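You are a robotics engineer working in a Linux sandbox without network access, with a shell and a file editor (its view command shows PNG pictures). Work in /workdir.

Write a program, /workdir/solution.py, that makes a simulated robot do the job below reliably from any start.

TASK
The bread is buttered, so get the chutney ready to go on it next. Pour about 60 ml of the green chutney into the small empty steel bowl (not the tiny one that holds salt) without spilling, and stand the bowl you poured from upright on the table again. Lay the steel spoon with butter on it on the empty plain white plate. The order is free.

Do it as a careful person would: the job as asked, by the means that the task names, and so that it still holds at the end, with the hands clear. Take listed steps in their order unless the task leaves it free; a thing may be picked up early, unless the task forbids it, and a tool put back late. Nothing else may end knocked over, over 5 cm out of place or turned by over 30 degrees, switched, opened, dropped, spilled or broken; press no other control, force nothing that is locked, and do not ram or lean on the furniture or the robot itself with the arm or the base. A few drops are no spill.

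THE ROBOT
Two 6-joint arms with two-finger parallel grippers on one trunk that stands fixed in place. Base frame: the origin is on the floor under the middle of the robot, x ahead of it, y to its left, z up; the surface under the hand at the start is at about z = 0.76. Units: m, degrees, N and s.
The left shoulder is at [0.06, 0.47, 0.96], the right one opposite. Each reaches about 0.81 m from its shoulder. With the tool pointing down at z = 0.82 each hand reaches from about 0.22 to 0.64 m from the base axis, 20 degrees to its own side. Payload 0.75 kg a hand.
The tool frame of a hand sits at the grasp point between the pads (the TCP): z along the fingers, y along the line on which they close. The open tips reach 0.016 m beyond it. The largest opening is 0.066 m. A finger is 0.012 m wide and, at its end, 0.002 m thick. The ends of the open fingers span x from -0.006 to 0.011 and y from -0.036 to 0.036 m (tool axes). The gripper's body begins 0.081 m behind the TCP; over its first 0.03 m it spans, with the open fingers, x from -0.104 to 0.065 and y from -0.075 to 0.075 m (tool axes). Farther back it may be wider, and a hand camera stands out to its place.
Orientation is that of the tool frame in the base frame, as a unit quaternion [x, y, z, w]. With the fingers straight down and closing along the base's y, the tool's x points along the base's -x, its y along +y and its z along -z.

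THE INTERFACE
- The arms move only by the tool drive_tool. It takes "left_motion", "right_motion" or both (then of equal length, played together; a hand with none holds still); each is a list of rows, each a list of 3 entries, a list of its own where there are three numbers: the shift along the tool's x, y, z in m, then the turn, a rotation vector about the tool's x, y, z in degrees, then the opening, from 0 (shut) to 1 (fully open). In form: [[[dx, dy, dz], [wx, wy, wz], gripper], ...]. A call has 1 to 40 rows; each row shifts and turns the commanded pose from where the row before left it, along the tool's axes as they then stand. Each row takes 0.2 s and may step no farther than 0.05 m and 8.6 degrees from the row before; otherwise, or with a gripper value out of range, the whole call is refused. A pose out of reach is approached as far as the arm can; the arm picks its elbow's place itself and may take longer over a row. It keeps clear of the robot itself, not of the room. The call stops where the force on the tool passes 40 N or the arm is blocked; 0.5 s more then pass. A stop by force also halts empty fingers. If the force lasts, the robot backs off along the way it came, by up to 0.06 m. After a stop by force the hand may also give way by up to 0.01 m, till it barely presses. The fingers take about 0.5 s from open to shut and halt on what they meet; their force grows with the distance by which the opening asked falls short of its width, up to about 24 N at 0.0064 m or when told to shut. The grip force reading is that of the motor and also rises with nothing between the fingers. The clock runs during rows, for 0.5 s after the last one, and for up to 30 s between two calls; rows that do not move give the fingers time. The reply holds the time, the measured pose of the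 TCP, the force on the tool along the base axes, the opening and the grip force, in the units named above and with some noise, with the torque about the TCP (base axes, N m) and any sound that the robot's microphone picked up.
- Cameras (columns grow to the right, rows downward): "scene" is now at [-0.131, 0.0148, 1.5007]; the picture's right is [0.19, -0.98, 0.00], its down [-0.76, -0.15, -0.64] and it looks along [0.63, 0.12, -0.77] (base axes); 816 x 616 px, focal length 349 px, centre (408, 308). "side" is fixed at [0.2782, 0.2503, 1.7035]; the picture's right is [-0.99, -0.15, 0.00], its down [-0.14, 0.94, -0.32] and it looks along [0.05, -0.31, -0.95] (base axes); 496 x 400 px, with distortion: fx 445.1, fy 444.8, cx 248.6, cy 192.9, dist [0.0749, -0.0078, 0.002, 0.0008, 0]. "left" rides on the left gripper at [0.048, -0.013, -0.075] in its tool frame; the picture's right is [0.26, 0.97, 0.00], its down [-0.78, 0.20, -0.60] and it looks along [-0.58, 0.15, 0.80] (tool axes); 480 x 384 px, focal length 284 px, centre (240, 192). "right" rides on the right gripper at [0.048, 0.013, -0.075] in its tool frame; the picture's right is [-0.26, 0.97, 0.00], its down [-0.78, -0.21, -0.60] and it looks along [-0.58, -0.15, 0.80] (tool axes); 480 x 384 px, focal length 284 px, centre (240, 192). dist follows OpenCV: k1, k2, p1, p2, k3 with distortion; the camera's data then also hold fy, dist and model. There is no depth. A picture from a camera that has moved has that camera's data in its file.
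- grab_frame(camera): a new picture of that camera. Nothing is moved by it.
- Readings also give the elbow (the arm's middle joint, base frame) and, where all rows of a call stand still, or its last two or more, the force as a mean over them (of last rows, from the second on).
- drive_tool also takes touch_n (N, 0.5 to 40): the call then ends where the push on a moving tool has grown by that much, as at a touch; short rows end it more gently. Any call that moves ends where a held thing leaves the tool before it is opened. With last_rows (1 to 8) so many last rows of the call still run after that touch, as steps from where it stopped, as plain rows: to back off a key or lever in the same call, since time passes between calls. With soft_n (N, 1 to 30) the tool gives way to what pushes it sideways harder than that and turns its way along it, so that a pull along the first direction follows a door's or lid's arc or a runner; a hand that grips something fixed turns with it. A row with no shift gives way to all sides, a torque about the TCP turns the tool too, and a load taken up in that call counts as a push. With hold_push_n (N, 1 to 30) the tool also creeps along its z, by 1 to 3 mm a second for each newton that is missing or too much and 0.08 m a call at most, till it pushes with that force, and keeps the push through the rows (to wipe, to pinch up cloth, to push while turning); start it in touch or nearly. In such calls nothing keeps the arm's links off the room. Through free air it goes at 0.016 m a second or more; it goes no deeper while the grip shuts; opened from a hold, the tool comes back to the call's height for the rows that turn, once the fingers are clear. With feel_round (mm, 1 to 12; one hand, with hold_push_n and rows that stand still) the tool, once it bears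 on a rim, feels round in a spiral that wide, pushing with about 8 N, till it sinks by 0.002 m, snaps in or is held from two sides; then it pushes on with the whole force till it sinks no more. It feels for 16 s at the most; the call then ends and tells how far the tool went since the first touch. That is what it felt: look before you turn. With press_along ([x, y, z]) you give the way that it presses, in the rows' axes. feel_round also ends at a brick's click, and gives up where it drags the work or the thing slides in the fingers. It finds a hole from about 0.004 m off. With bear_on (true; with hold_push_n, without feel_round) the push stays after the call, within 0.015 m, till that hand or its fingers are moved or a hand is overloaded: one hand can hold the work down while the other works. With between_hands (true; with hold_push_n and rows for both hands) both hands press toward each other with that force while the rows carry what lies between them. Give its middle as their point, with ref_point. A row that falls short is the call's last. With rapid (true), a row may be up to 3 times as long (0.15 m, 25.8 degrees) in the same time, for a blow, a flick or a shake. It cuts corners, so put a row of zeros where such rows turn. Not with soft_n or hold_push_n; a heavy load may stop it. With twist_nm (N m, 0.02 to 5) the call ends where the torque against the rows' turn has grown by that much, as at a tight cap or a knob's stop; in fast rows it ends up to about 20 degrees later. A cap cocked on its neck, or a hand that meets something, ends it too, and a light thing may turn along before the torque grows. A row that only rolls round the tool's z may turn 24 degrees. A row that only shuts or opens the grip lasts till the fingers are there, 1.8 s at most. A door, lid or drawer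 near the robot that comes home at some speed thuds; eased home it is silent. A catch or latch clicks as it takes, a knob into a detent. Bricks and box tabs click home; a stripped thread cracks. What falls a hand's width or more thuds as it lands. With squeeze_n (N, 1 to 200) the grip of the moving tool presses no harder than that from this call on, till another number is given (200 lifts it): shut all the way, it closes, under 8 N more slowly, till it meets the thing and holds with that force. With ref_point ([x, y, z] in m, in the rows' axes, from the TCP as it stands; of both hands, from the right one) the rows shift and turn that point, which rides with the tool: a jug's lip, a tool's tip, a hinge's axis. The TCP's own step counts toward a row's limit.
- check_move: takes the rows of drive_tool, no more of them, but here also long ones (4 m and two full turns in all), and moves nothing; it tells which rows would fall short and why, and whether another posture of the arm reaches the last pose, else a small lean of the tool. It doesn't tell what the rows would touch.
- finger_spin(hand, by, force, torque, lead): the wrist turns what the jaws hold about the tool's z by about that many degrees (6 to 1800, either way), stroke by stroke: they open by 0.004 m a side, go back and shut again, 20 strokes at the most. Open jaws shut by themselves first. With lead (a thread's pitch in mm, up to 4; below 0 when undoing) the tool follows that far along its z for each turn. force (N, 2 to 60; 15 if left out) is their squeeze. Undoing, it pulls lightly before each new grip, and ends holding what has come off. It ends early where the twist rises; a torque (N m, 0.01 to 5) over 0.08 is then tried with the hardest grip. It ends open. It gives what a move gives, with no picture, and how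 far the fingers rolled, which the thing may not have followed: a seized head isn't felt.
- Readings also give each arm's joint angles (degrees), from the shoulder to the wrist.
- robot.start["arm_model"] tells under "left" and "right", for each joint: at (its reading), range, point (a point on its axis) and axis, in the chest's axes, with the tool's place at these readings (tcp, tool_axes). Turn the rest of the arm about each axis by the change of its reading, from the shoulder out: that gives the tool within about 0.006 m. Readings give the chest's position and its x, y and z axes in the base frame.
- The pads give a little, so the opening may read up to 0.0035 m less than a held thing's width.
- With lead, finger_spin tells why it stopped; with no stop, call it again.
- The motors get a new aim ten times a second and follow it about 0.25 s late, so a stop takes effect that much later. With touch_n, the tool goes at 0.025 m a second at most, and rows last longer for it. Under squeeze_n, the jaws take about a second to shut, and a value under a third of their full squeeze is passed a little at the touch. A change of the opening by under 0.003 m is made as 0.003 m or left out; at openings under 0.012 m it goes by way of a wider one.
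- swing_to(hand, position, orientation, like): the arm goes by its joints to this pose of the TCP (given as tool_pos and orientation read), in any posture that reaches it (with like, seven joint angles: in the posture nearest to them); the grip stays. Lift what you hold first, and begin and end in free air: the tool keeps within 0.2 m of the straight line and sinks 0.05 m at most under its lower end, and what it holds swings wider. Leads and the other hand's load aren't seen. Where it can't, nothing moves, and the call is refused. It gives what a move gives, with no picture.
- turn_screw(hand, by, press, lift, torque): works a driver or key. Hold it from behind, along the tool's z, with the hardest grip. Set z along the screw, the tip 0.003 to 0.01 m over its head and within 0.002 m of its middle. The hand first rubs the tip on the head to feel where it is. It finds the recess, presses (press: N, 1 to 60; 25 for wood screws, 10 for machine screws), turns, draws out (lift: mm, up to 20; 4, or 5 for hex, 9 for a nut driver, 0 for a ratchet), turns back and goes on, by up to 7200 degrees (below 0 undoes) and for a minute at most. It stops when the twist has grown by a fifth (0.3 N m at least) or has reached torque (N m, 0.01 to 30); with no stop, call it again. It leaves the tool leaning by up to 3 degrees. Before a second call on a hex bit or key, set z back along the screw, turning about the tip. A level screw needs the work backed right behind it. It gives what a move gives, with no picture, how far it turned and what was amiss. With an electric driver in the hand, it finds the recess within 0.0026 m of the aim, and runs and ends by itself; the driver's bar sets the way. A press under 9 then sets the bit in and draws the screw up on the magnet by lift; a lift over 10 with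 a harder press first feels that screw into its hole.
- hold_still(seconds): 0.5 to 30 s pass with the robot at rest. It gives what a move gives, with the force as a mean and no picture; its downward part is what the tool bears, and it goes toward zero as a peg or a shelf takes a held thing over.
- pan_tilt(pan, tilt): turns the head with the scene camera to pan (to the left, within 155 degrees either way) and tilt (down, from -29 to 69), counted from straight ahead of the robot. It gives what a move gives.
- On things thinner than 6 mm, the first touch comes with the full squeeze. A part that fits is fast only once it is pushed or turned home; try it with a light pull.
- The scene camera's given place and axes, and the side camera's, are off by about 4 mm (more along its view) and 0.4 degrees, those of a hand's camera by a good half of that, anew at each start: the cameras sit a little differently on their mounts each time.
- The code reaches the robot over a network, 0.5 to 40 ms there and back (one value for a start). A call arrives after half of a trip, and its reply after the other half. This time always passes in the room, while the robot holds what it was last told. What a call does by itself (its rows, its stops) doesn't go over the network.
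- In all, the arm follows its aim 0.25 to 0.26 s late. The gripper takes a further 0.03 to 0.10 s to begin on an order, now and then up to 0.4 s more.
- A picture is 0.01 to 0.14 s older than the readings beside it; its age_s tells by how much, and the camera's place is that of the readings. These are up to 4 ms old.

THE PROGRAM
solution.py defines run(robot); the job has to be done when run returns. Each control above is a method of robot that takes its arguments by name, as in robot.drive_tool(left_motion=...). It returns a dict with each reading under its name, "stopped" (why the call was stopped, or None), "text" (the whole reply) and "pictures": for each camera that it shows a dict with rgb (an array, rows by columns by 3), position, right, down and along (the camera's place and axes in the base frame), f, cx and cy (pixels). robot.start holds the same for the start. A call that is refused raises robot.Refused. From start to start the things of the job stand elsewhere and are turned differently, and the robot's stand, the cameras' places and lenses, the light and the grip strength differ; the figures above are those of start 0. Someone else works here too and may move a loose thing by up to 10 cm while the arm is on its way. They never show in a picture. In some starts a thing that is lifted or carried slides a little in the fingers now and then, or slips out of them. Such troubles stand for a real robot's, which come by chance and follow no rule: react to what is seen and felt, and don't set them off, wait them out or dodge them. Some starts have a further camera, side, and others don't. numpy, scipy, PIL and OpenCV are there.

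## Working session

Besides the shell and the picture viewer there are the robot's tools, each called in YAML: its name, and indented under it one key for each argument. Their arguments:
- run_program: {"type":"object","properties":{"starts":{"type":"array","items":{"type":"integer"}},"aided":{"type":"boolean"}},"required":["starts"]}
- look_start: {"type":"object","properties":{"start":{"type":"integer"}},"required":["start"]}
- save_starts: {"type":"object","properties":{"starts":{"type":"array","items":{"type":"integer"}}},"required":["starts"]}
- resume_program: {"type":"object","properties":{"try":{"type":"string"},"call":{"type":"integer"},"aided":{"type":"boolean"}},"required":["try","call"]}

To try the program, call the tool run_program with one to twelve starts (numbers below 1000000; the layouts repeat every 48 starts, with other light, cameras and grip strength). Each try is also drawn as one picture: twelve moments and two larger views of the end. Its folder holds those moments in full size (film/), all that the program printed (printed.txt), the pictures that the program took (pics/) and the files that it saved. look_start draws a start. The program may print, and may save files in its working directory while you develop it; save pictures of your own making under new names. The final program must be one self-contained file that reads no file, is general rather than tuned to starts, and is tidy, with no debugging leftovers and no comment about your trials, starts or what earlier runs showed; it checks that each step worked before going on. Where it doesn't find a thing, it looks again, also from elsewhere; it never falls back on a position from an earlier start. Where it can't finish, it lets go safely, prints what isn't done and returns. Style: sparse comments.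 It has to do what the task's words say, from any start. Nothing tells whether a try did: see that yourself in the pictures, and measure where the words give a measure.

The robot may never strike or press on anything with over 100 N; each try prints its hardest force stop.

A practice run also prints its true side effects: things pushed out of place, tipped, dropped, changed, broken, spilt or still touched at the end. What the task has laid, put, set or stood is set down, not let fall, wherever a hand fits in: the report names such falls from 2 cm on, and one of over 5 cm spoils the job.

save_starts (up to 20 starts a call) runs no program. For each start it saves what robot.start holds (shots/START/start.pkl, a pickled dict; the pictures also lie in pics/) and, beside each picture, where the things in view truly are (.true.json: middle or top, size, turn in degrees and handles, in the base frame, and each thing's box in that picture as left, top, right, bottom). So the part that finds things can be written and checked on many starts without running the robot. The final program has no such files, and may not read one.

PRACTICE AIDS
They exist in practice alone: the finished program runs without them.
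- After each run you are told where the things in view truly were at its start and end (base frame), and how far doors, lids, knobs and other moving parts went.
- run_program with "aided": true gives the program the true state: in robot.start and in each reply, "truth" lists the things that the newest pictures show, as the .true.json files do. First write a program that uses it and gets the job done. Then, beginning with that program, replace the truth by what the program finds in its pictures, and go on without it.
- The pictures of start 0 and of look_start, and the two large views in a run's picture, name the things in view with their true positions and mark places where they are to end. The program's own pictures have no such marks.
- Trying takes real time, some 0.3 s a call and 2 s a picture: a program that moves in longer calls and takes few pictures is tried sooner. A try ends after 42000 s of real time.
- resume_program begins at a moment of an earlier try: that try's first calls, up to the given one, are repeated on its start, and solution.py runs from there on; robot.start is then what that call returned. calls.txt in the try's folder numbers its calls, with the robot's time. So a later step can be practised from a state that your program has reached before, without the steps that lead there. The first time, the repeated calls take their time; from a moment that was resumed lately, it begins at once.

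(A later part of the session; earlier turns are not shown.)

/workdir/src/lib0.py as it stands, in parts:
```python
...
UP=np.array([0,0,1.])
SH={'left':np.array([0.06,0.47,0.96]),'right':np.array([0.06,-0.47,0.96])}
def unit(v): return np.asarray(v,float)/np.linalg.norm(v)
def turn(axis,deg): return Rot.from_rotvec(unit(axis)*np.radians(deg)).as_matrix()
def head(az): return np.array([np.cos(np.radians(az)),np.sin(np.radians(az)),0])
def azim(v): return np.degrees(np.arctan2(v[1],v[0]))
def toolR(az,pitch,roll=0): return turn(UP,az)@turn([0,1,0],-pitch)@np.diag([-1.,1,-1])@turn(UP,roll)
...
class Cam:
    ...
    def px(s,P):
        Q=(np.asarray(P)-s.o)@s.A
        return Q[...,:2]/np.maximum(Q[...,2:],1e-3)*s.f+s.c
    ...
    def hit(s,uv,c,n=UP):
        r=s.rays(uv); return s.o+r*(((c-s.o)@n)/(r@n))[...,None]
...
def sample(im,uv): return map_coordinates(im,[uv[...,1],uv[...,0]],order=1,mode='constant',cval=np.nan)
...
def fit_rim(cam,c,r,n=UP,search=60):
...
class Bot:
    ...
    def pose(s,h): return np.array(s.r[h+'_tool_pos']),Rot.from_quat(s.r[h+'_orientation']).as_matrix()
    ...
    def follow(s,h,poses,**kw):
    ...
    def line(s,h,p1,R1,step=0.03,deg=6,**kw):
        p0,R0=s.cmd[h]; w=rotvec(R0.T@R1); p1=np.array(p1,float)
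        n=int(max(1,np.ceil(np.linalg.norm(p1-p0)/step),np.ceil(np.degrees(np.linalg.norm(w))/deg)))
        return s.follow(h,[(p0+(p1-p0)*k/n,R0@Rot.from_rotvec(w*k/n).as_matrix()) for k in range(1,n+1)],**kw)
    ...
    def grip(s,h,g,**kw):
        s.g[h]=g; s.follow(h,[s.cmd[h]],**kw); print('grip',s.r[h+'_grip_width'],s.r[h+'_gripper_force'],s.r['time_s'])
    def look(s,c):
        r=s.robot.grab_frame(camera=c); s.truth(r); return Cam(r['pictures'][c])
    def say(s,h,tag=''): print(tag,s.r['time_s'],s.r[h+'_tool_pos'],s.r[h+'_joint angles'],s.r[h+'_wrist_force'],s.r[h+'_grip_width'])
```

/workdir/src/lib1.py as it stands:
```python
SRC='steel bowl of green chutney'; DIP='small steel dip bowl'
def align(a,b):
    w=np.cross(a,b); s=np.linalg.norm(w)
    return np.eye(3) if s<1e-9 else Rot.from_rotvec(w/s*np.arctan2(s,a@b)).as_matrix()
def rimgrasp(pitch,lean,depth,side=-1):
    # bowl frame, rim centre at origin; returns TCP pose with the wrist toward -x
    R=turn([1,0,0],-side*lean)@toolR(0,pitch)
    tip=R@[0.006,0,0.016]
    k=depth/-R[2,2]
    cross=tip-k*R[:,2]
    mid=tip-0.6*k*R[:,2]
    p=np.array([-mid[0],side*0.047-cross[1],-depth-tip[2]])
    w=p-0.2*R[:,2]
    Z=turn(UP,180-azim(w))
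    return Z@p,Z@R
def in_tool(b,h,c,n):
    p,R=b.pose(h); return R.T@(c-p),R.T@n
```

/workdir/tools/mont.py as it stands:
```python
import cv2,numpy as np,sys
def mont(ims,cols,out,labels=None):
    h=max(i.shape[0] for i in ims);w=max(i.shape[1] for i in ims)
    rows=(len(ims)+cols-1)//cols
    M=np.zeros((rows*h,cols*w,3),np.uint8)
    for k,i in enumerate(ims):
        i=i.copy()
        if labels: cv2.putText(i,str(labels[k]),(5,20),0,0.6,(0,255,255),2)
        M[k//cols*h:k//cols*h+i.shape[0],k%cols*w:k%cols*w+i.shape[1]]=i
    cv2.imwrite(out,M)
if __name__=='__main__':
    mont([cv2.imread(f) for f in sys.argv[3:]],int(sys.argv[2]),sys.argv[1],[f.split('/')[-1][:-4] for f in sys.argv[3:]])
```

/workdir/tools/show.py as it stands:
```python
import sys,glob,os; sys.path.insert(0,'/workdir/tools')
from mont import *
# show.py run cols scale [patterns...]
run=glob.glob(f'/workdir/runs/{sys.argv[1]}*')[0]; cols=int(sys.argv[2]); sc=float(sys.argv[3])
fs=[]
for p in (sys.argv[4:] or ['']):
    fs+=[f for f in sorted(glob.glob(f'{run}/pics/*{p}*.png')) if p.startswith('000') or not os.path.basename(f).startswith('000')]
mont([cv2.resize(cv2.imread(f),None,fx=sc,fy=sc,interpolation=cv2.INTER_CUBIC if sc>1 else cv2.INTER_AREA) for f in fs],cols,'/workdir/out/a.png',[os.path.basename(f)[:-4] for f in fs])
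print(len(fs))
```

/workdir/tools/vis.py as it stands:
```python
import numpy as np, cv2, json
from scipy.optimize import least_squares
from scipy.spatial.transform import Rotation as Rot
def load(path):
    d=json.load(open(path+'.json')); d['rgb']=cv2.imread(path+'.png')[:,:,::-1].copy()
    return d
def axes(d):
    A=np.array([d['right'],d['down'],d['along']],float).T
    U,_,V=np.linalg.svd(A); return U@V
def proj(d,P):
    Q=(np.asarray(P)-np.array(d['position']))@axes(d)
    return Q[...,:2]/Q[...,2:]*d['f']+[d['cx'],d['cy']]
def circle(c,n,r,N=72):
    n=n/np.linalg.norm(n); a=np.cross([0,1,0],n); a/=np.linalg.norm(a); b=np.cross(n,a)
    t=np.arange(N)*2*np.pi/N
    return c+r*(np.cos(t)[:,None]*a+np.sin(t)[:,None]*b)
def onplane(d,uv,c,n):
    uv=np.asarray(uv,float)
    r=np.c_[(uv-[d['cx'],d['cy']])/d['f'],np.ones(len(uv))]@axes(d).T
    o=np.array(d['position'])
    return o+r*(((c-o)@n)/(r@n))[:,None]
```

View /workdir/out/a.png

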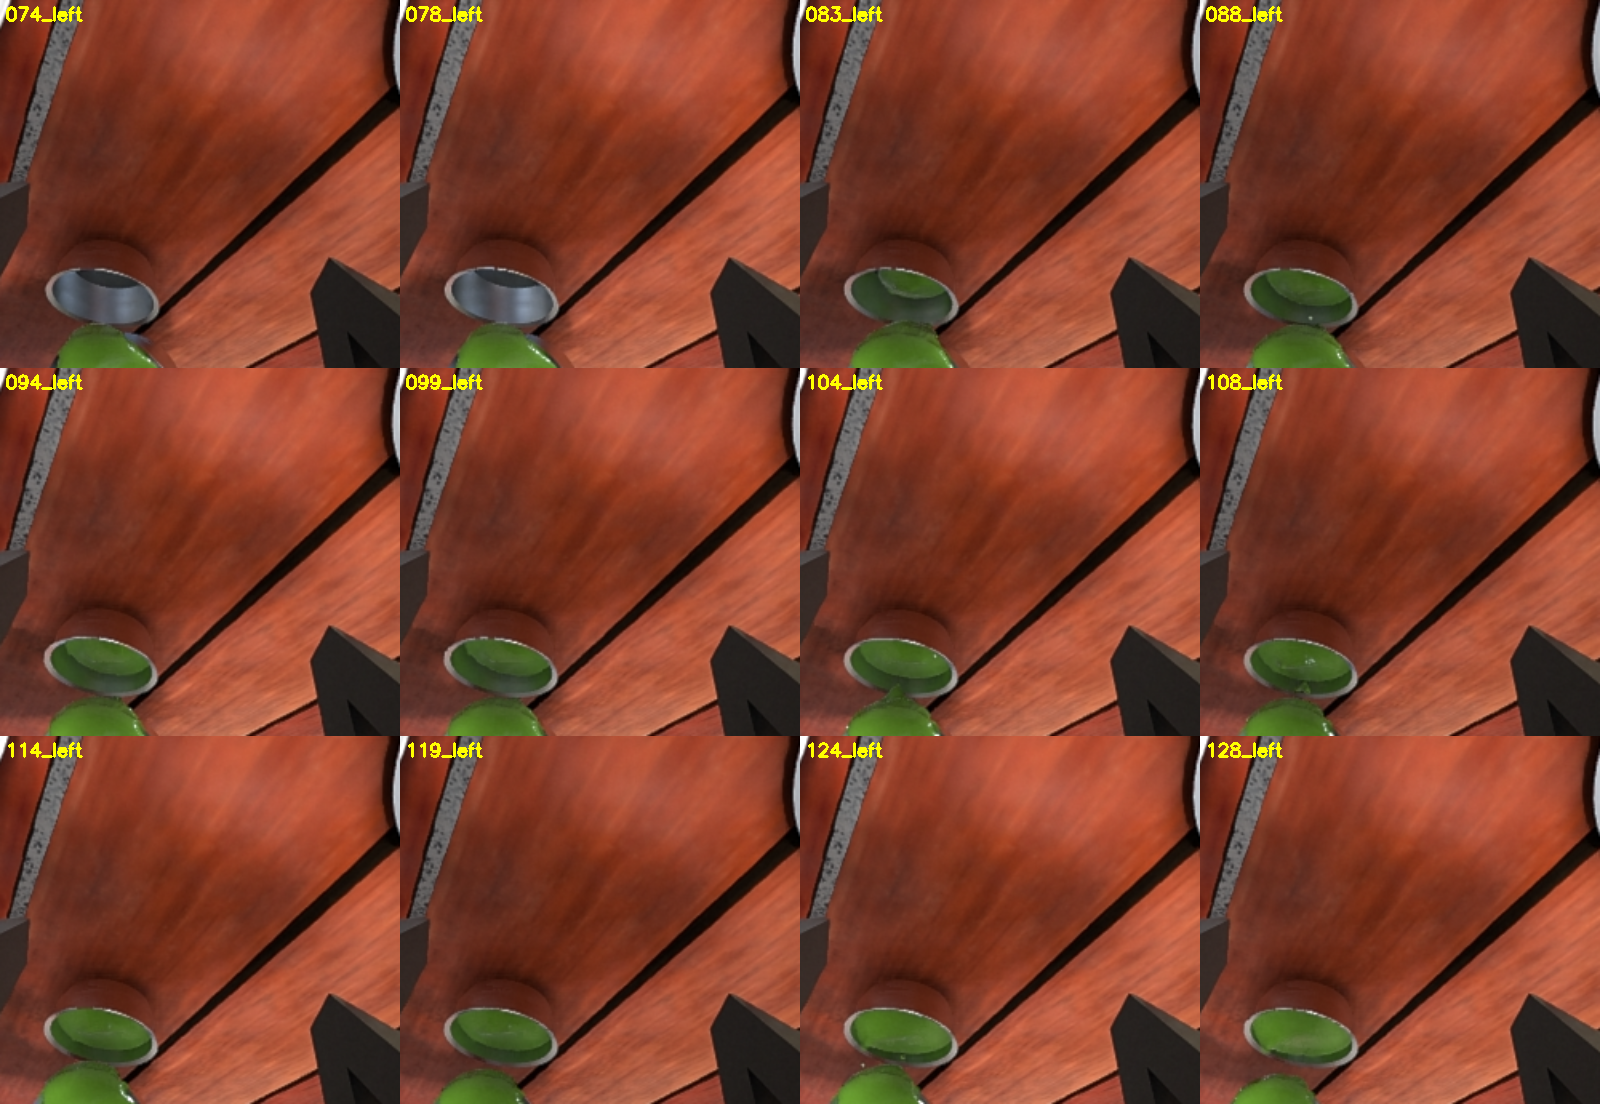

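```bash
cd /workdir
cat > src/e6.py <<'E'
def campose(h,target,az,el,dist,off=12):
    R=toolR(az,54-el+off)
    cam=target-dist*(np.cos(np.radians(el))*head(az)-np.sin(np.radians(el))*UP)
    return cam-R@[0.048,0.013 if h=='right' else -0.013,-0.075],R
def run(robot):
    b=Bot(robot)
    B=np.array(b.T[SRC]['centre'])+[0,0,.022]; D=np.array(b.T[DIP]['centre'])+[0,0,.018]; S=np.array(b.T['steel butter spoon']['centre'])
    b.line('left',[0.3,0.3,1.0],toolR(-35,10))
    h='right'
    def shot(h,*a):
        p,R=campose(h,*a); b.line(h,p+0.05*UP,R); b.line(h,p,R); b.say(h); b.robot.hold_still(seconds=0.5); b.look(h); b.line(h,p+0.05*UP,R)
    for el,d,off in[(85,.15,15),(45,.15,15),(20,.16,10)]: shot(h,D,azim(D-SH[h]),el,d,off)
    for el,d,off in[(85,.17,15),(45,.17,15),(25,.17,10)]: shot(h,B,azim(B-SH[h]),el,d,off)
    shot(h,S,77,70,.2,15); shot(h,S,77,45,.19,15)
    shot(h,S,-13,75,.2,15); shot(h,S,-13,45,.2,20)
    b.line(h,[0.25,-0.42,1.05],toolR(15,0)); b.line('left',[0.25,0.42,1.05],toolR(-15,0))
    b.robot.pan_tilt(pan=0,tilt=52); b.look('scene')
E
cat src/lib0.py src/lib1.py src/e6.py > solution.py
```

```text
(no output)
```

run_program:
  starts: [6]
  aided: true

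```text
start 6: the program ran to its end; ended at 57 s after 55 calls; force stops 0; side effects: none; picture: runs/008_start6/film.png
truly, at the start (base frame, m): steel bowl of green chutney middle [0.451, -0.208, 0.782], turned 168.0 degrees; small steel dip bowl middle [0.498, -0.074, 0.778], turned 105.0 degrees; plank table top [0.47, -0.1, 0.76], turned -90.0 degrees; steel butter spoon middle [0.303, -0.231, 0.766], turned 77.0 degrees; side plate middle [0.36, 0.165, 0.77], turned -90.0 degrees; butter-smeared bread slice middle [0.312, -0.033, 0.786]; bread slice middle [0.298, -0.038, 0.773]; speckled side plate middle [0.296, -0.04, 0.769], turned -90.0 degrees; tomato slice middle [0.358, 0.343, 0.774], turned -15.0 degrees; tomato ketchup bottle flip lid middle [0.675, -0.35, 0.96], turned to -0.0 degrees (shut 0.0, open 150.0); tomato slice middle [0.364, 0.352, 0.767], turned -7.0 degrees; tomato slice middle [0.295, 0.36, 0.767], turned 33.0 degrees; steel plate of salad slices middle [0.34, 0.405, 0.769], turned -90.0 degrees; tomato slice middle [0.325, 0.413, 0.768], turned 171.0 degrees; tomato ketchup bottle middle [0.675, -0.35, 0.858], turned -98.0 degrees; tiny steel salt bowl middle [0.652, -0.255, 0.774], turned -90.0 degrees
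truly, at the end (base frame, m): steel bowl of green chutney middle [0.451, -0.208, 0.782], turned 168.0 degrees; small steel dip bowl middle [0.498, -0.074, 0.778], turned 105.0 degrees; plank table top [0.47, -0.1, 0.76], turned -90.0 degrees; steel butter spoon middle [0.303, -0.231, 0.766], turned 77.0 degrees; side plate middle [0.36, 0.165, 0.77], turned -90.0 degrees; tomato slice middle [0.325, 0.413, 0.768], turned 171.0 degrees; tomato slice middle [0.295, 0.36, 0.767], turned 33.0 degrees; cucumber slice middle [0.316, 0.467, 0.767], turned 151.0 degrees; steel plate of salad slices middle [0.34, 0.405, 0.769], turned -90.0 degrees; cucumber slice middle [0.358, 0.454, 0.771], turned 170.0 degrees; tomato slice middle [0.358, 0.343, 0.774], turned -15.0 degrees; cucumber slice middle [0.364, 0.463, 0.766], turned -95.0 degrees; tomato slice middle [0.364, 0.352, 0.767], turned -7.0 degrees; cucumber slice middle [0.399, 0.429, 0.766], turned 156.0 degrees; boiled potato slice middle [0.366, 0.598, 0.768], turned 171.0 degrees; onion slice middle [0.283, 0.635, 0.766], turned 160.0 degrees
truly, parts that move: tomato ketchup bottle flip lid turns from 0 (shut) to 150 (open) degrees: -0 at the start, -0 to -0 on the way, -0 at the end
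 4.8 [0.467, -0.122, 0.8918] [40.2, 55.9, 0.0, 32.7, 1.0, 104.7, 11.7] [27.8, 23.7, 0.3] 0.066
 9.8 [0.4315, -0.1412, 0.9074] [45.0, 16.4, 0.0, 103.5, -16.1, 32.9, 27.1] [0.7, 2.4, 6.0] 0.066
 14.4 [0.407, -0.1535, 0.882] [49.1, 13.5, 0.0, 125.6, -112.4, 17.3, 126.0] [1.0, -0.6, 5.9] 0.066
 20.1 [0.389, -0.2444, 0.9359] [33.5, 18.0, 0.0, 90.4, 1.8, 81.7, 12.7] [1.3, 1.5, 5.1] 0.066
 25.0 [0.3376, -0.2626, 0.9189] [43.2, -9.7, 0.0, 135.0, -23.6, 29.1, 40.6] [-0.4, 1.4, 6.8] 0.066
 29.0 [0.3195, -0.2712, 0.8895] [49.7, -9.3, 0.0, 151.1, -98.0, 20.6, 120.4] [-0.5, 1.7, 3.1] 0.066
 34.7 [0.2275, -0.2489, 0.9109] [55.4, -9.8, 0.0, 131.2, -4.4, 54.9, -6.0] [-1.4, 0.8, 7.6] 0.066
 39.1 [0.2143, -0.2808, 0.8827] [47.5, -25.5, 0.0, 156.8, 11.2, 21.1, -27.1] [-0.1, 0.5, 7.4] 0.066
 45.8 [0.2104, -0.2289, 0.9119] [56.5, -8.7, 0.0, 129.6, 2.7, 55.4, 80.9] [-0.3, 2.6, 6.9] 0.066
 50.5 [0.165, -0.207, 0.8928] [89.6, 2.9, 0.0, 128.1, -34.4, 65.9, 135.9] [-1.7, 1.5, 6.5] 0.066
```

```bash
cd /workdir; python3 tools/show.py 008 4 1 _right
```

```text
10
```

View /workdir/out/a.png

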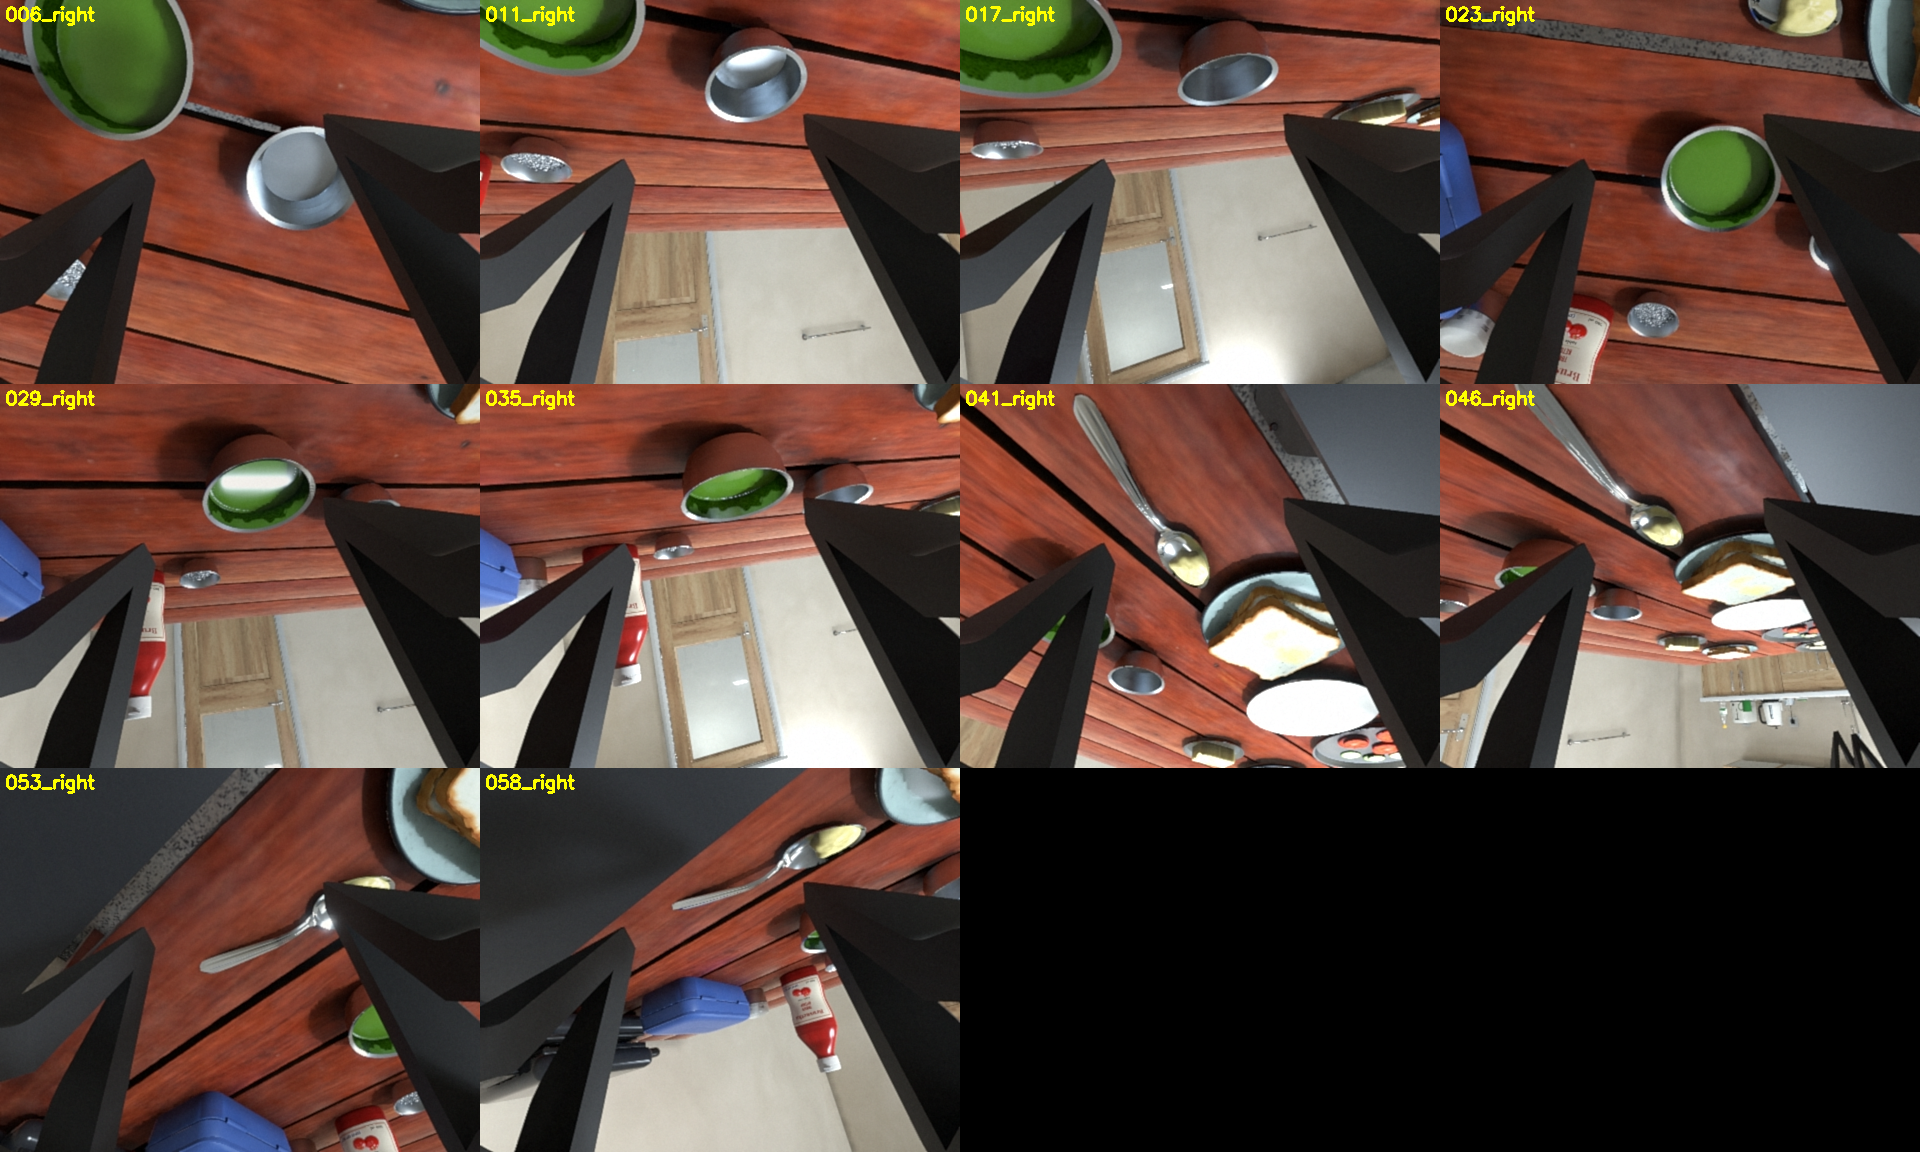

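```bash
cd /workdir; cat > tools/prof.py <<'E'
import sys; sys.path.insert(0,'/workdir/src'); sys.path.insert(0,'/workdir/tools')
from lib0 import *
from vis import load
from mont import mont
def edge_map(cam,c,n,rs,ds,half=180):
    g=np.log(cv2.GaussianBlur(cam.rgb.astype(np.float32),(0,0),0.6).sum(2)+10)
    a=unit((c-cam.o)-n*((c-cam.o)@n)); b=np.cross(n,a); t=np.radians(np.linspace(-half,half,90)); E=np.cos(t)[:,None]*a+np.sin(t)[:,None]*b
    gx=cv2.Sobel(g,cv2.CV_32F,1,0)/8; gy=cv2.Sobel(g,cv2.CV_32F,0,1)/8
    S=np.zeros((len(ds),len(rs)))
    for i,d in enumerate(ds):
        for j,r in enumerate(rs):
            P=c-d*n+r*E; uv=cam.px(P); vis=np.linalg.norm(cam.hit(uv,c,n)-c,axis=1)<RIN-0.003
            if vis.sum()<15: continue
            tt=np.gradient(uv,axis=0); nm=np.c_[tt[:,1],-tt[:,0]]; nm/=np.linalg.norm(nm,axis=1)[:,None]
            v=np.abs(sample(gx,uv)*nm[:,0]+sample(gy,uv)*nm[:,1])[vis]
            S[i,j]=np.nanmean(np.sqrt(v))
    return S
if __name__=='__main__':
    ims=[]
    for f,c,R,RIN in [('003_start0/pics/022_left',[.553,.001,.796],.0388,.0353),('003_start0/pics/020_left',[.553,.001,.796],.0388,.0353),('006_start0/pics/017_left',[.553,.001,.796],.0388,.0353),('008_start6/pics/006_right',[.498,-.074,.796],.0388,.0353),('008_start6/pics/011_right',[.498,-.074,.796],.0388,.0353),('008_start6/pics/017_right',[.498,-.074,.796],.0388,.0353),('005_start0/pics/060_left',[.553,.001,.796],.0388,.0353),
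        ('003_start0/pics/007_right',[.489,-.192,.804],.0495,.0454),('003_start0/pics/009_right',[.489,-.192,.804],.0495,.0454),('003_start0/pics/011_right',[.489,-.192,.804],.0495,.0454),('008_start6/pics/023_right',[.451,-.208,.804],.0495,.0454),('008_start6/pics/029_right',[.451,-.208,.804],.0495,.0454),('008_start6/pics/035_right',[.451,-.208,.804],.0495,.0454)]:
        cam=Cam(load('/workdir/runs/'+f)); c,n,q,_=fit_rim(cam,np.array(c),R)
        rs=np.arange(.024,.0355,.0002) if R<.04 else np.arange(.036,.047,.0002); ds=np.arange(.024,.038,.0002) if R<.04 else np.arange(.008,.03,.0002)
        S=edge_map(cam,c,n,rs,ds); i,j=np.unravel_index(S.argmax(),S.shape)
        el=np.degrees(np.arcsin(unit(cam.o-c)@n))
        print(f,'q %.2f el %.0f depth %.4f r %.4f'%(q,el,ds[i],rs[j]), 'ridge',[(round(ds[k],3),round(rs[S[k].argmax()],4)) for k in ([30,40,50] if R<.04 else [30,40,50,60])])
E
python3 tools/prof.py | sed 's/np.float64//g'
```

```text
003_start0/pics/022_left q 0.98 el 36 depth 0.0286 r 0.0284 ridge [((0.03), (0.0298)), ((0.032), (0.032)), ((0.034), (0.0342))]
003_start0/pics/020_left q 0.99 el 40 depth 0.0296 r 0.0296 ridge [((0.03), (0.03)), ((0.032), (0.0318)), ((0.034), (0.034))]
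006_start0/pics/017_left q 0.97 el 46 depth 0.0294 r 0.0292 ridge [((0.03), (0.0296)), ((0.032), (0.0312)), ((0.034), (0.0326))]
008_start6/pics/006_right q 0.54 el 63 depth 0.0240 r 0.0274 ridge [((0.03), (0.031)), ((0.032), (0.0322)), ((0.034), (0.0332))]
008_start6/pics/011_right q 0.96 el 42 depth 0.0302 r 0.0296 ridge [((0.03), (0.0294)), ((0.032), (0.031)), ((0.034), (0.0328))]
008_start6/pics/017_right q 0.96 el 26 depth 0.0330 r 0.0336 ridge [((0.03), (0.0288)), ((0.032), (0.0318)), ((0.034), (0.024))]
005_start0/pics/060_left q 0.53 el 38 depth 0.0282 r 0.0284 ridge [((0.03), (0.0298)), ((0.032), (0.032)), ((0.034), (0.0344))]
003_start0/pics/007_right q 0.96 el 56 depth 0.0174 r 0.0450 ridge [((0.014), (0.0434)), ((0.016), (0.0442)), ((0.018), (0.0454)), ((0.02), (0.0466))]
003_start0/pics/009_right q 0.70 el 63 depth 0.0150 r 0.0442 ridge [((0.014), (0.0436)), ((0.016), (0.0448)), ((0.018), (0.0456)), ((0.02), (0.047))]
003_start0/pics/011_right q 0.97 el 31 depth 0.0186 r 0.0460 ridge [((0.014), (0.0412)), ((0.016), (0.0432)), ((0.018), (0.0452)), ((0.02), (0.047))]
008_start6/pics/023_right q 0.77 el 62 depth 0.0184 r 0.0436 ridge [((0.014), (0.0466)), ((0.016), (0.0424)), ((0.018), (0.0436)), ((0.02), (0.0444))]
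008_start6/pics/029_right q 0.98 el 37 depth 0.0224 r 0.0456 ridge [((0.014), (0.0384)), ((0.016), (0.0408)), ((0.018), (0.0422)), ((0.02), (0.0432))]
008_start6/pics/035_right q 0.90 el 24 depth 0.0232 r 0.0468 ridge [((0.014), (0.0444)), ((0.016), (0.036)), ((0.018), (0.0368)), ((0.02), (0.0412))]
```

```bash
cd /workdir; cat > tools/unwrap.py <<'E'
import sys,glob; sys.path.insert(0,'/workdir/src'); sys.path.insert(0,'/workdir/tools')
from lib0 import *
from vis import load
from mont import mont
F=[0,.05,.2,.39,.45,.64,.83,1]; RR=[.95,.915,.907,.895,.885,.84,.763,.66]
def unwrap(cam,c,n,R,H,half=75,dmax=0.85):
    a=unit((c-cam.o)-n*((c-cam.o)@n)); b=np.cross(n,a); t=np.radians(np.linspace(-half,half,300)); E=np.cos(t)[:,None]*a+np.sin(t)[:,None]*b
    d=np.arange(0,H*dmax,0.0002); r=np.interp(d/H,F,RR)*R
    uv=cam.px(c-d[:,None,None]*n+r[:,None,None]*E).astype(np.float32)
    im=cv2.remap(cam.rgb,uv[...,0],uv[...,1],cv2.INTER_CUBIC)[:,:,::-1].copy()
    for k in range(0,len(d),25): im[k,:8]=255
    return im
if __name__=='__main__':
    ims=[];L=[]
    fs=[f[:-4] for f in sorted(glob.glob('/workdir/runs/007_start0/pics/*left.png')) if '/000' not in f]
    c0=None
    for f in fs[1:]:
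        cam=Cam(load(f))
        if c0 is None: c0=fit_rim(cam,np.array([.553,.001,.796]),.0388)
        c,n,q,_=fit_rim(cam,c0[0],.0388,c0[1],search=4)
        ims.append(np.clip(unwrap(cam,c,n,.0388,.036)*1.6,0,255).astype(np.uint8)); L.append(f[-8:-5])
    mont(ims,6,'/workdir/out/a.png',L)
E
python3 tools/unwrap.py
```

```text
(no output)
```

View /workdir/out/a.png

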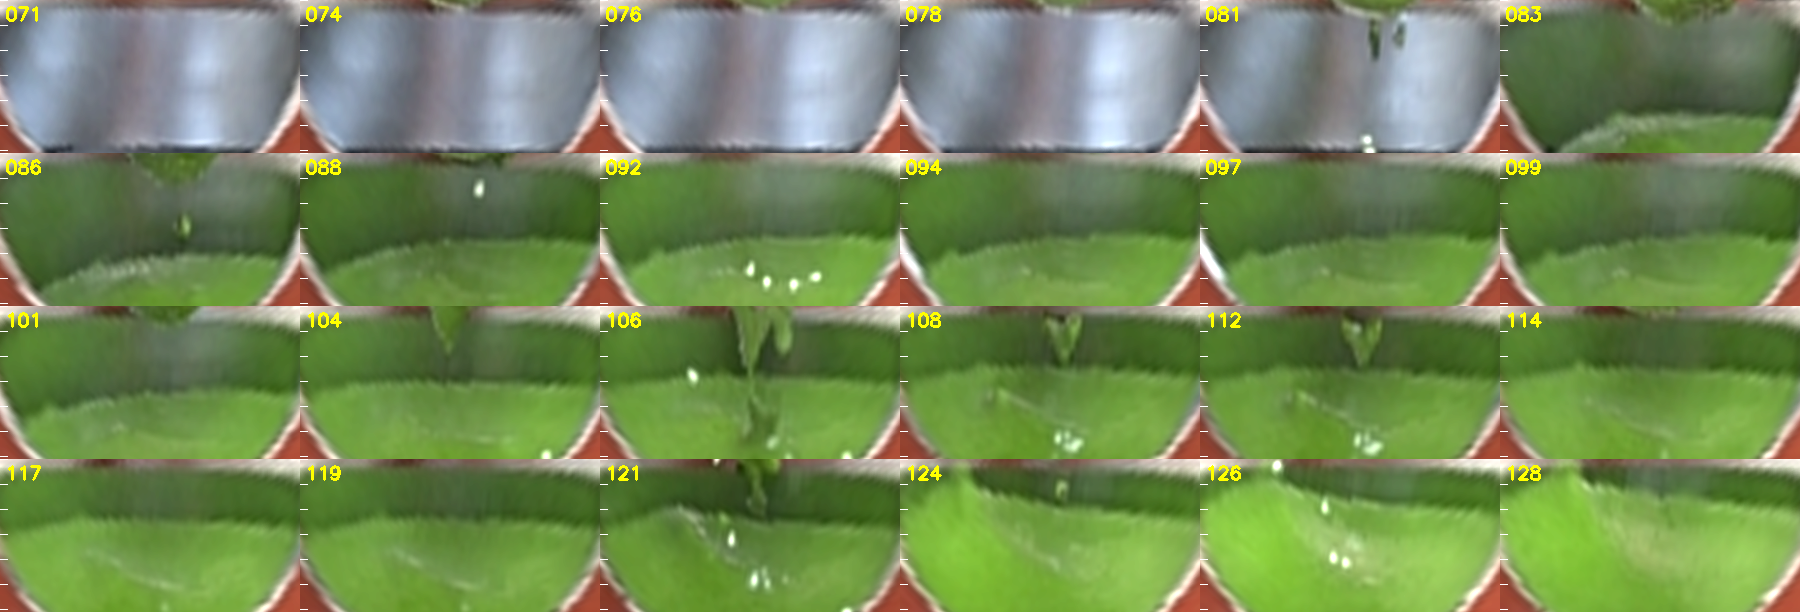

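```bash
cd /workdir; cat runs/007_start0/calls.txt | tail -28 | tr '\n' ';'; cat > src/e7.py <<'E'
def campose(h,target,az,el,dist,off=12):
    R=toolR(az,54-el+off)
    cam=target-dist*(np.cos(np.radians(el))*head(az)-np.sin(np.radians(el))*UP)
    return cam-R@[0.048,0.013 if h=='right' else -0.013,-0.075],R
def run(robot):
    b=Bot(robot); h='right'; b.g[h]=0
    D=np.array([0.553,0.001,0.796]); B=np.array([.489,-.192,.804])
    p,R=b.pose(h); d=head(azim(D-SH[h])+90); ax=np.cross(UP,d)
    lip=D-0.008*d+0.035*UP; u=head(azim(D-SH[h]))
    b.follow(h,[(lip+turn(ax,-t)@(p-lip)+0.0008*t*UP-0.0012*max(0,t-30)*u,turn(ax,-t)@R) for t in np.linspace(0,70,36)[1:]]); print(b.r['text'][:200])
    g,G=rimgrasp(15,14,.016); Z=turn(UP,azim(B-SH[h])); A=align(UP,unit([1.42,3.49,57.17]))@Z
    p=B+[0.0026,-0.0096,-0.0042]+A@g
    b.line(h,p+0.07*UP,A@G,step=0.01,deg=3); b.line(h,p,A@G,step=0.006); b.grip(h,0.5); b.line(h,p+0.08*UP,A@G); b.g[h]=1
    def shot(h,*a):
        p,R=campose(h,*a); b.line(h,p+0.03*UP,R); b.line(h,p,R); b.say(h); b.robot.hold_still(seconds=0.5); b.look(h); b.line(h,p+0.03*UP,R)
    a=azim(B-SH[h])
    for az,el,d,off in[(a,60,.17,12),(a,40,.17,12)]: shot(h,B,az,el,d,off)
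    a=azim(D-SH[h])
    for az,el,d,off in[(a,52,.15,12),(a,32,.15,12)]: shot(h,D,az,el,d,off)
    b.line(h,[0.3,-0.3,1.0],toolR(35,10))
    h='left'; a=azim(D-SH[h])
    for az,el,d,off in[(a,52,.15,12),(a,32,.15,12)]: shot(h,D,az,el,d,off)
    b.robot.hold_still(seconds=30); shot(h,D,a,32,.15,12)
E
cat src/lib0.py src/lib1.py src/e7.py > solution.py
```

```text
85 93.1 s drive_tool;86 93.1 s grab_frame;87 96.6 s hold_still;88 96.6 s grab_frame;89 97.9 s drive_tool;90 97.9 s grab_frame;91 101.4 s hold_still;92 101.4 s grab_frame;93 101.4 s grab_frame;94 101.5 s grab_frame;95 103.0 s drive_tool;96 103.0 s grab_frame;97 106.5 s hold_still;98 106.5 s grab_frame;99 107.9 s drive_tool;100 107.9 s grab_frame;101 111.5 s hold_still;102 111.5 s grab_frame;103 112.8 s drive_tool;104 112.8 s grab_frame;105 116.3 s hold_still;106 116.3 s grab_frame;107 117.6 s drive_tool;108 117.6 s grab_frame;109 121.1 s hold_still;110 121.2 s grab_frame;111 121.2 s grab_frame;112 121.2 s grab_frame;
```

resume_program:
  try: "runs/007_start0"
  call: 98
  aided: true

```text
start 0: the program ran to its end; ended at 188 s after 42 calls; force stops 0; side effects: none; picture: runs/009_start0/film.png
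truly, at the start (base frame, m): steel bowl of green chutney middle [0.489, -0.192, 0.782], turned -155.0 degrees; small steel dip bowl middle [0.553, 0.001, 0.778], turned -32.0 degrees; plank table top [0.47, -0.1, 0.76], turned -90.0 degrees; steel butter spoon middle [0.303, -0.231, 0.766], turned 77.0 degrees; side plate middle [0.36, 0.165, 0.77], turned -90.0 degrees; butter-smeared bread slice middle [0.312, -0.033, 0.786]; bread slice middle [0.298, -0.038, 0.773]; speckled side plate middle [0.296, -0.041, 0.769], turned -90.0 degrees; tomato slice middle [0.358, 0.343, 0.774], turned -15.0 degrees; tomato slice middle [0.364, 0.352, 0.767], turned -7.0 degrees; tomato slice middle [0.295, 0.36, 0.767], turned 33.0 degrees; block of soft butter middle [0.635, 0.261, 0.777]; steel plate of salad slices middle [0.34, 0.405, 0.769], turned -90.0 degrees; tomato slice middle [0.325, 0.413, 0.768], turned 171.0 degrees; steel butter dish middle [0.635, 0.26, 0.767], turned -90.0 degrees; cucumber slice middle [0.399, 0.428, 0.766], turned 156.0 degrees
truly, at the end (base frame, m): steel bowl of green chutney middle [0.496, -0.187, 0.782], turned -159.0 degrees; small steel dip bowl middle [0.553, 0.001, 0.778], turned -32.0 degrees; plank table top [0.47, -0.1, 0.76], turned -90.0 degrees; steel butter spoon middle [0.303, -0.231, 0.766], turned 77.0 degrees; side plate middle [0.36, 0.165, 0.77], turned -90.0 degrees; butter-smeared bread slice middle [0.312, -0.033, 0.786]; block of soft butter middle [0.635, 0.261, 0.777]; steel butter dish middle [0.635, 0.26, 0.767], turned -90.0 degrees; bread slice middle [0.298, -0.038, 0.773]; speckled side plate middle [0.296, -0.041, 0.769], turned -90.0 degrees; tomato slice middle [0.358, 0.343, 0.774], turned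 -15.0 degrees; tiny steel salt bowl middle [0.652, -0.255, 0.774], turned -90.0 degrees; tomato slice middle [0.364, 0.352, 0.767], turned -7.0 degrees; lunch box lid middle [0.53, -0.523, 0.827], turned to -0.0 degrees (shut 0.0, open 105.0); tomato slice middle [0.295, 0.36, 0.767], turned 33.0 degrees; tomato ketchup bottle flip lid middle [0.675, -0.35, 0.96], turned to -0.0 degrees (shut 0.0, open 150.0)
truly, parts that move: tomato ketchup bottle flip lid turns from 0 (shut) to 150 (open) degrees: -0 at the start, -0 to -0 on the way, -0 at the end; lunch box lid turns from 0 (shut) to 105 (open) degrees: -0 at the start, -0 to -0 on the way, -0 at the end
time_s: 114.2
left_tool_pos: [0.5193, 0.1985, 0.9011]
left_orientation: [0.592, 0.776, -0.133, 0.171]
left_wrist_force: [-1.6, 0.1, 0.5]
left_wrist_torque: [0.01, 0.02, -0.03]
left_grip_width: 0.0659

grip 0.0327 0.0 121.3
 126.1 [0.4702, -0.2144, 0.8942] [31.9, 24.8, 0.0, 87.8, 0.0, 59.8, -0.7] [3.6, 3.2, 6.3] 0.0655
 130.3 [0.4506, -0.228, 0.8775] [31.7, 13.7, 0.0, 113.9, 0.5, 24.8, -1.3] [2.2, 3.1, 6.2] 0.0655
 135.4 [0.5368, -0.0387, 0.8392] [42.2, 65.7, 0.0, 23.5, -0.4, 77.9, -0.5] [24.6, 22.4, -3.1] 0.0655
 139.7 [0.5263, -0.0459, 0.8527] [42.4, 41.6, 0.0, 74.0, -0.4, 29.0, -0.1] [5.4, 3.6, 5.3] 0.0655
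 147.5 [0.5395, 0.0441, 0.8316] [41.2, 65.2, 0.0, 25.9, 1.3, 76.2, -4.7] [27.3, -24.0, -3.3] 0.0659
 151.8 [0.5294, 0.0493, 0.8487] [40.8, 42.2, 0.0, 73.6, 6.8, 29.3, -10.3] [2.4, -3.6, 6.1] 0.0659
 185.9 [0.531, 0.0532, 0.8471] [40.4, 42.0, 0.0, 74.2, 7.1, 28.8, -10.7] [3.0, -3.9, 4.8] 0.0659
```

```bash
cd /workdir; python3 - <<'E'
import glob,sys; sys.path.insert(0,'tools')
from mont import *
fs=[f for f in sorted(glob.glob('runs/009_start0/pics/*t.png')) if '/000' not in f]
print([f[-13:] for f in fs])
fs=fs[-7:]
ims=[]
for f in fs:
    im=cv2.imread(f); g=((im[...,1].astype(int)-im[...,2])>15).astype(np.uint8)
    n,l,st,c=cv2.connectedComponentsWithStats(g); k=1+st[1:,4].argmax(); x,y=c[k].astype(int)
    x=max(x,105);y=max(y,95)
    ims.append(cv2.resize(im[y-95:y+85,x-105:x+105],None,fx=2.3,fy=2.3,interpolation=cv2.INTER_CUBIC))
mont(ims,4,'out/a.png',[f[-13:-4] for f in fs])
E
```

```text
['/117_left.png', '129_right.png', '134_right.png', '140_right.png', '145_right.png', '/152_left.png', '/158_left.png', '/165_left.png']
```

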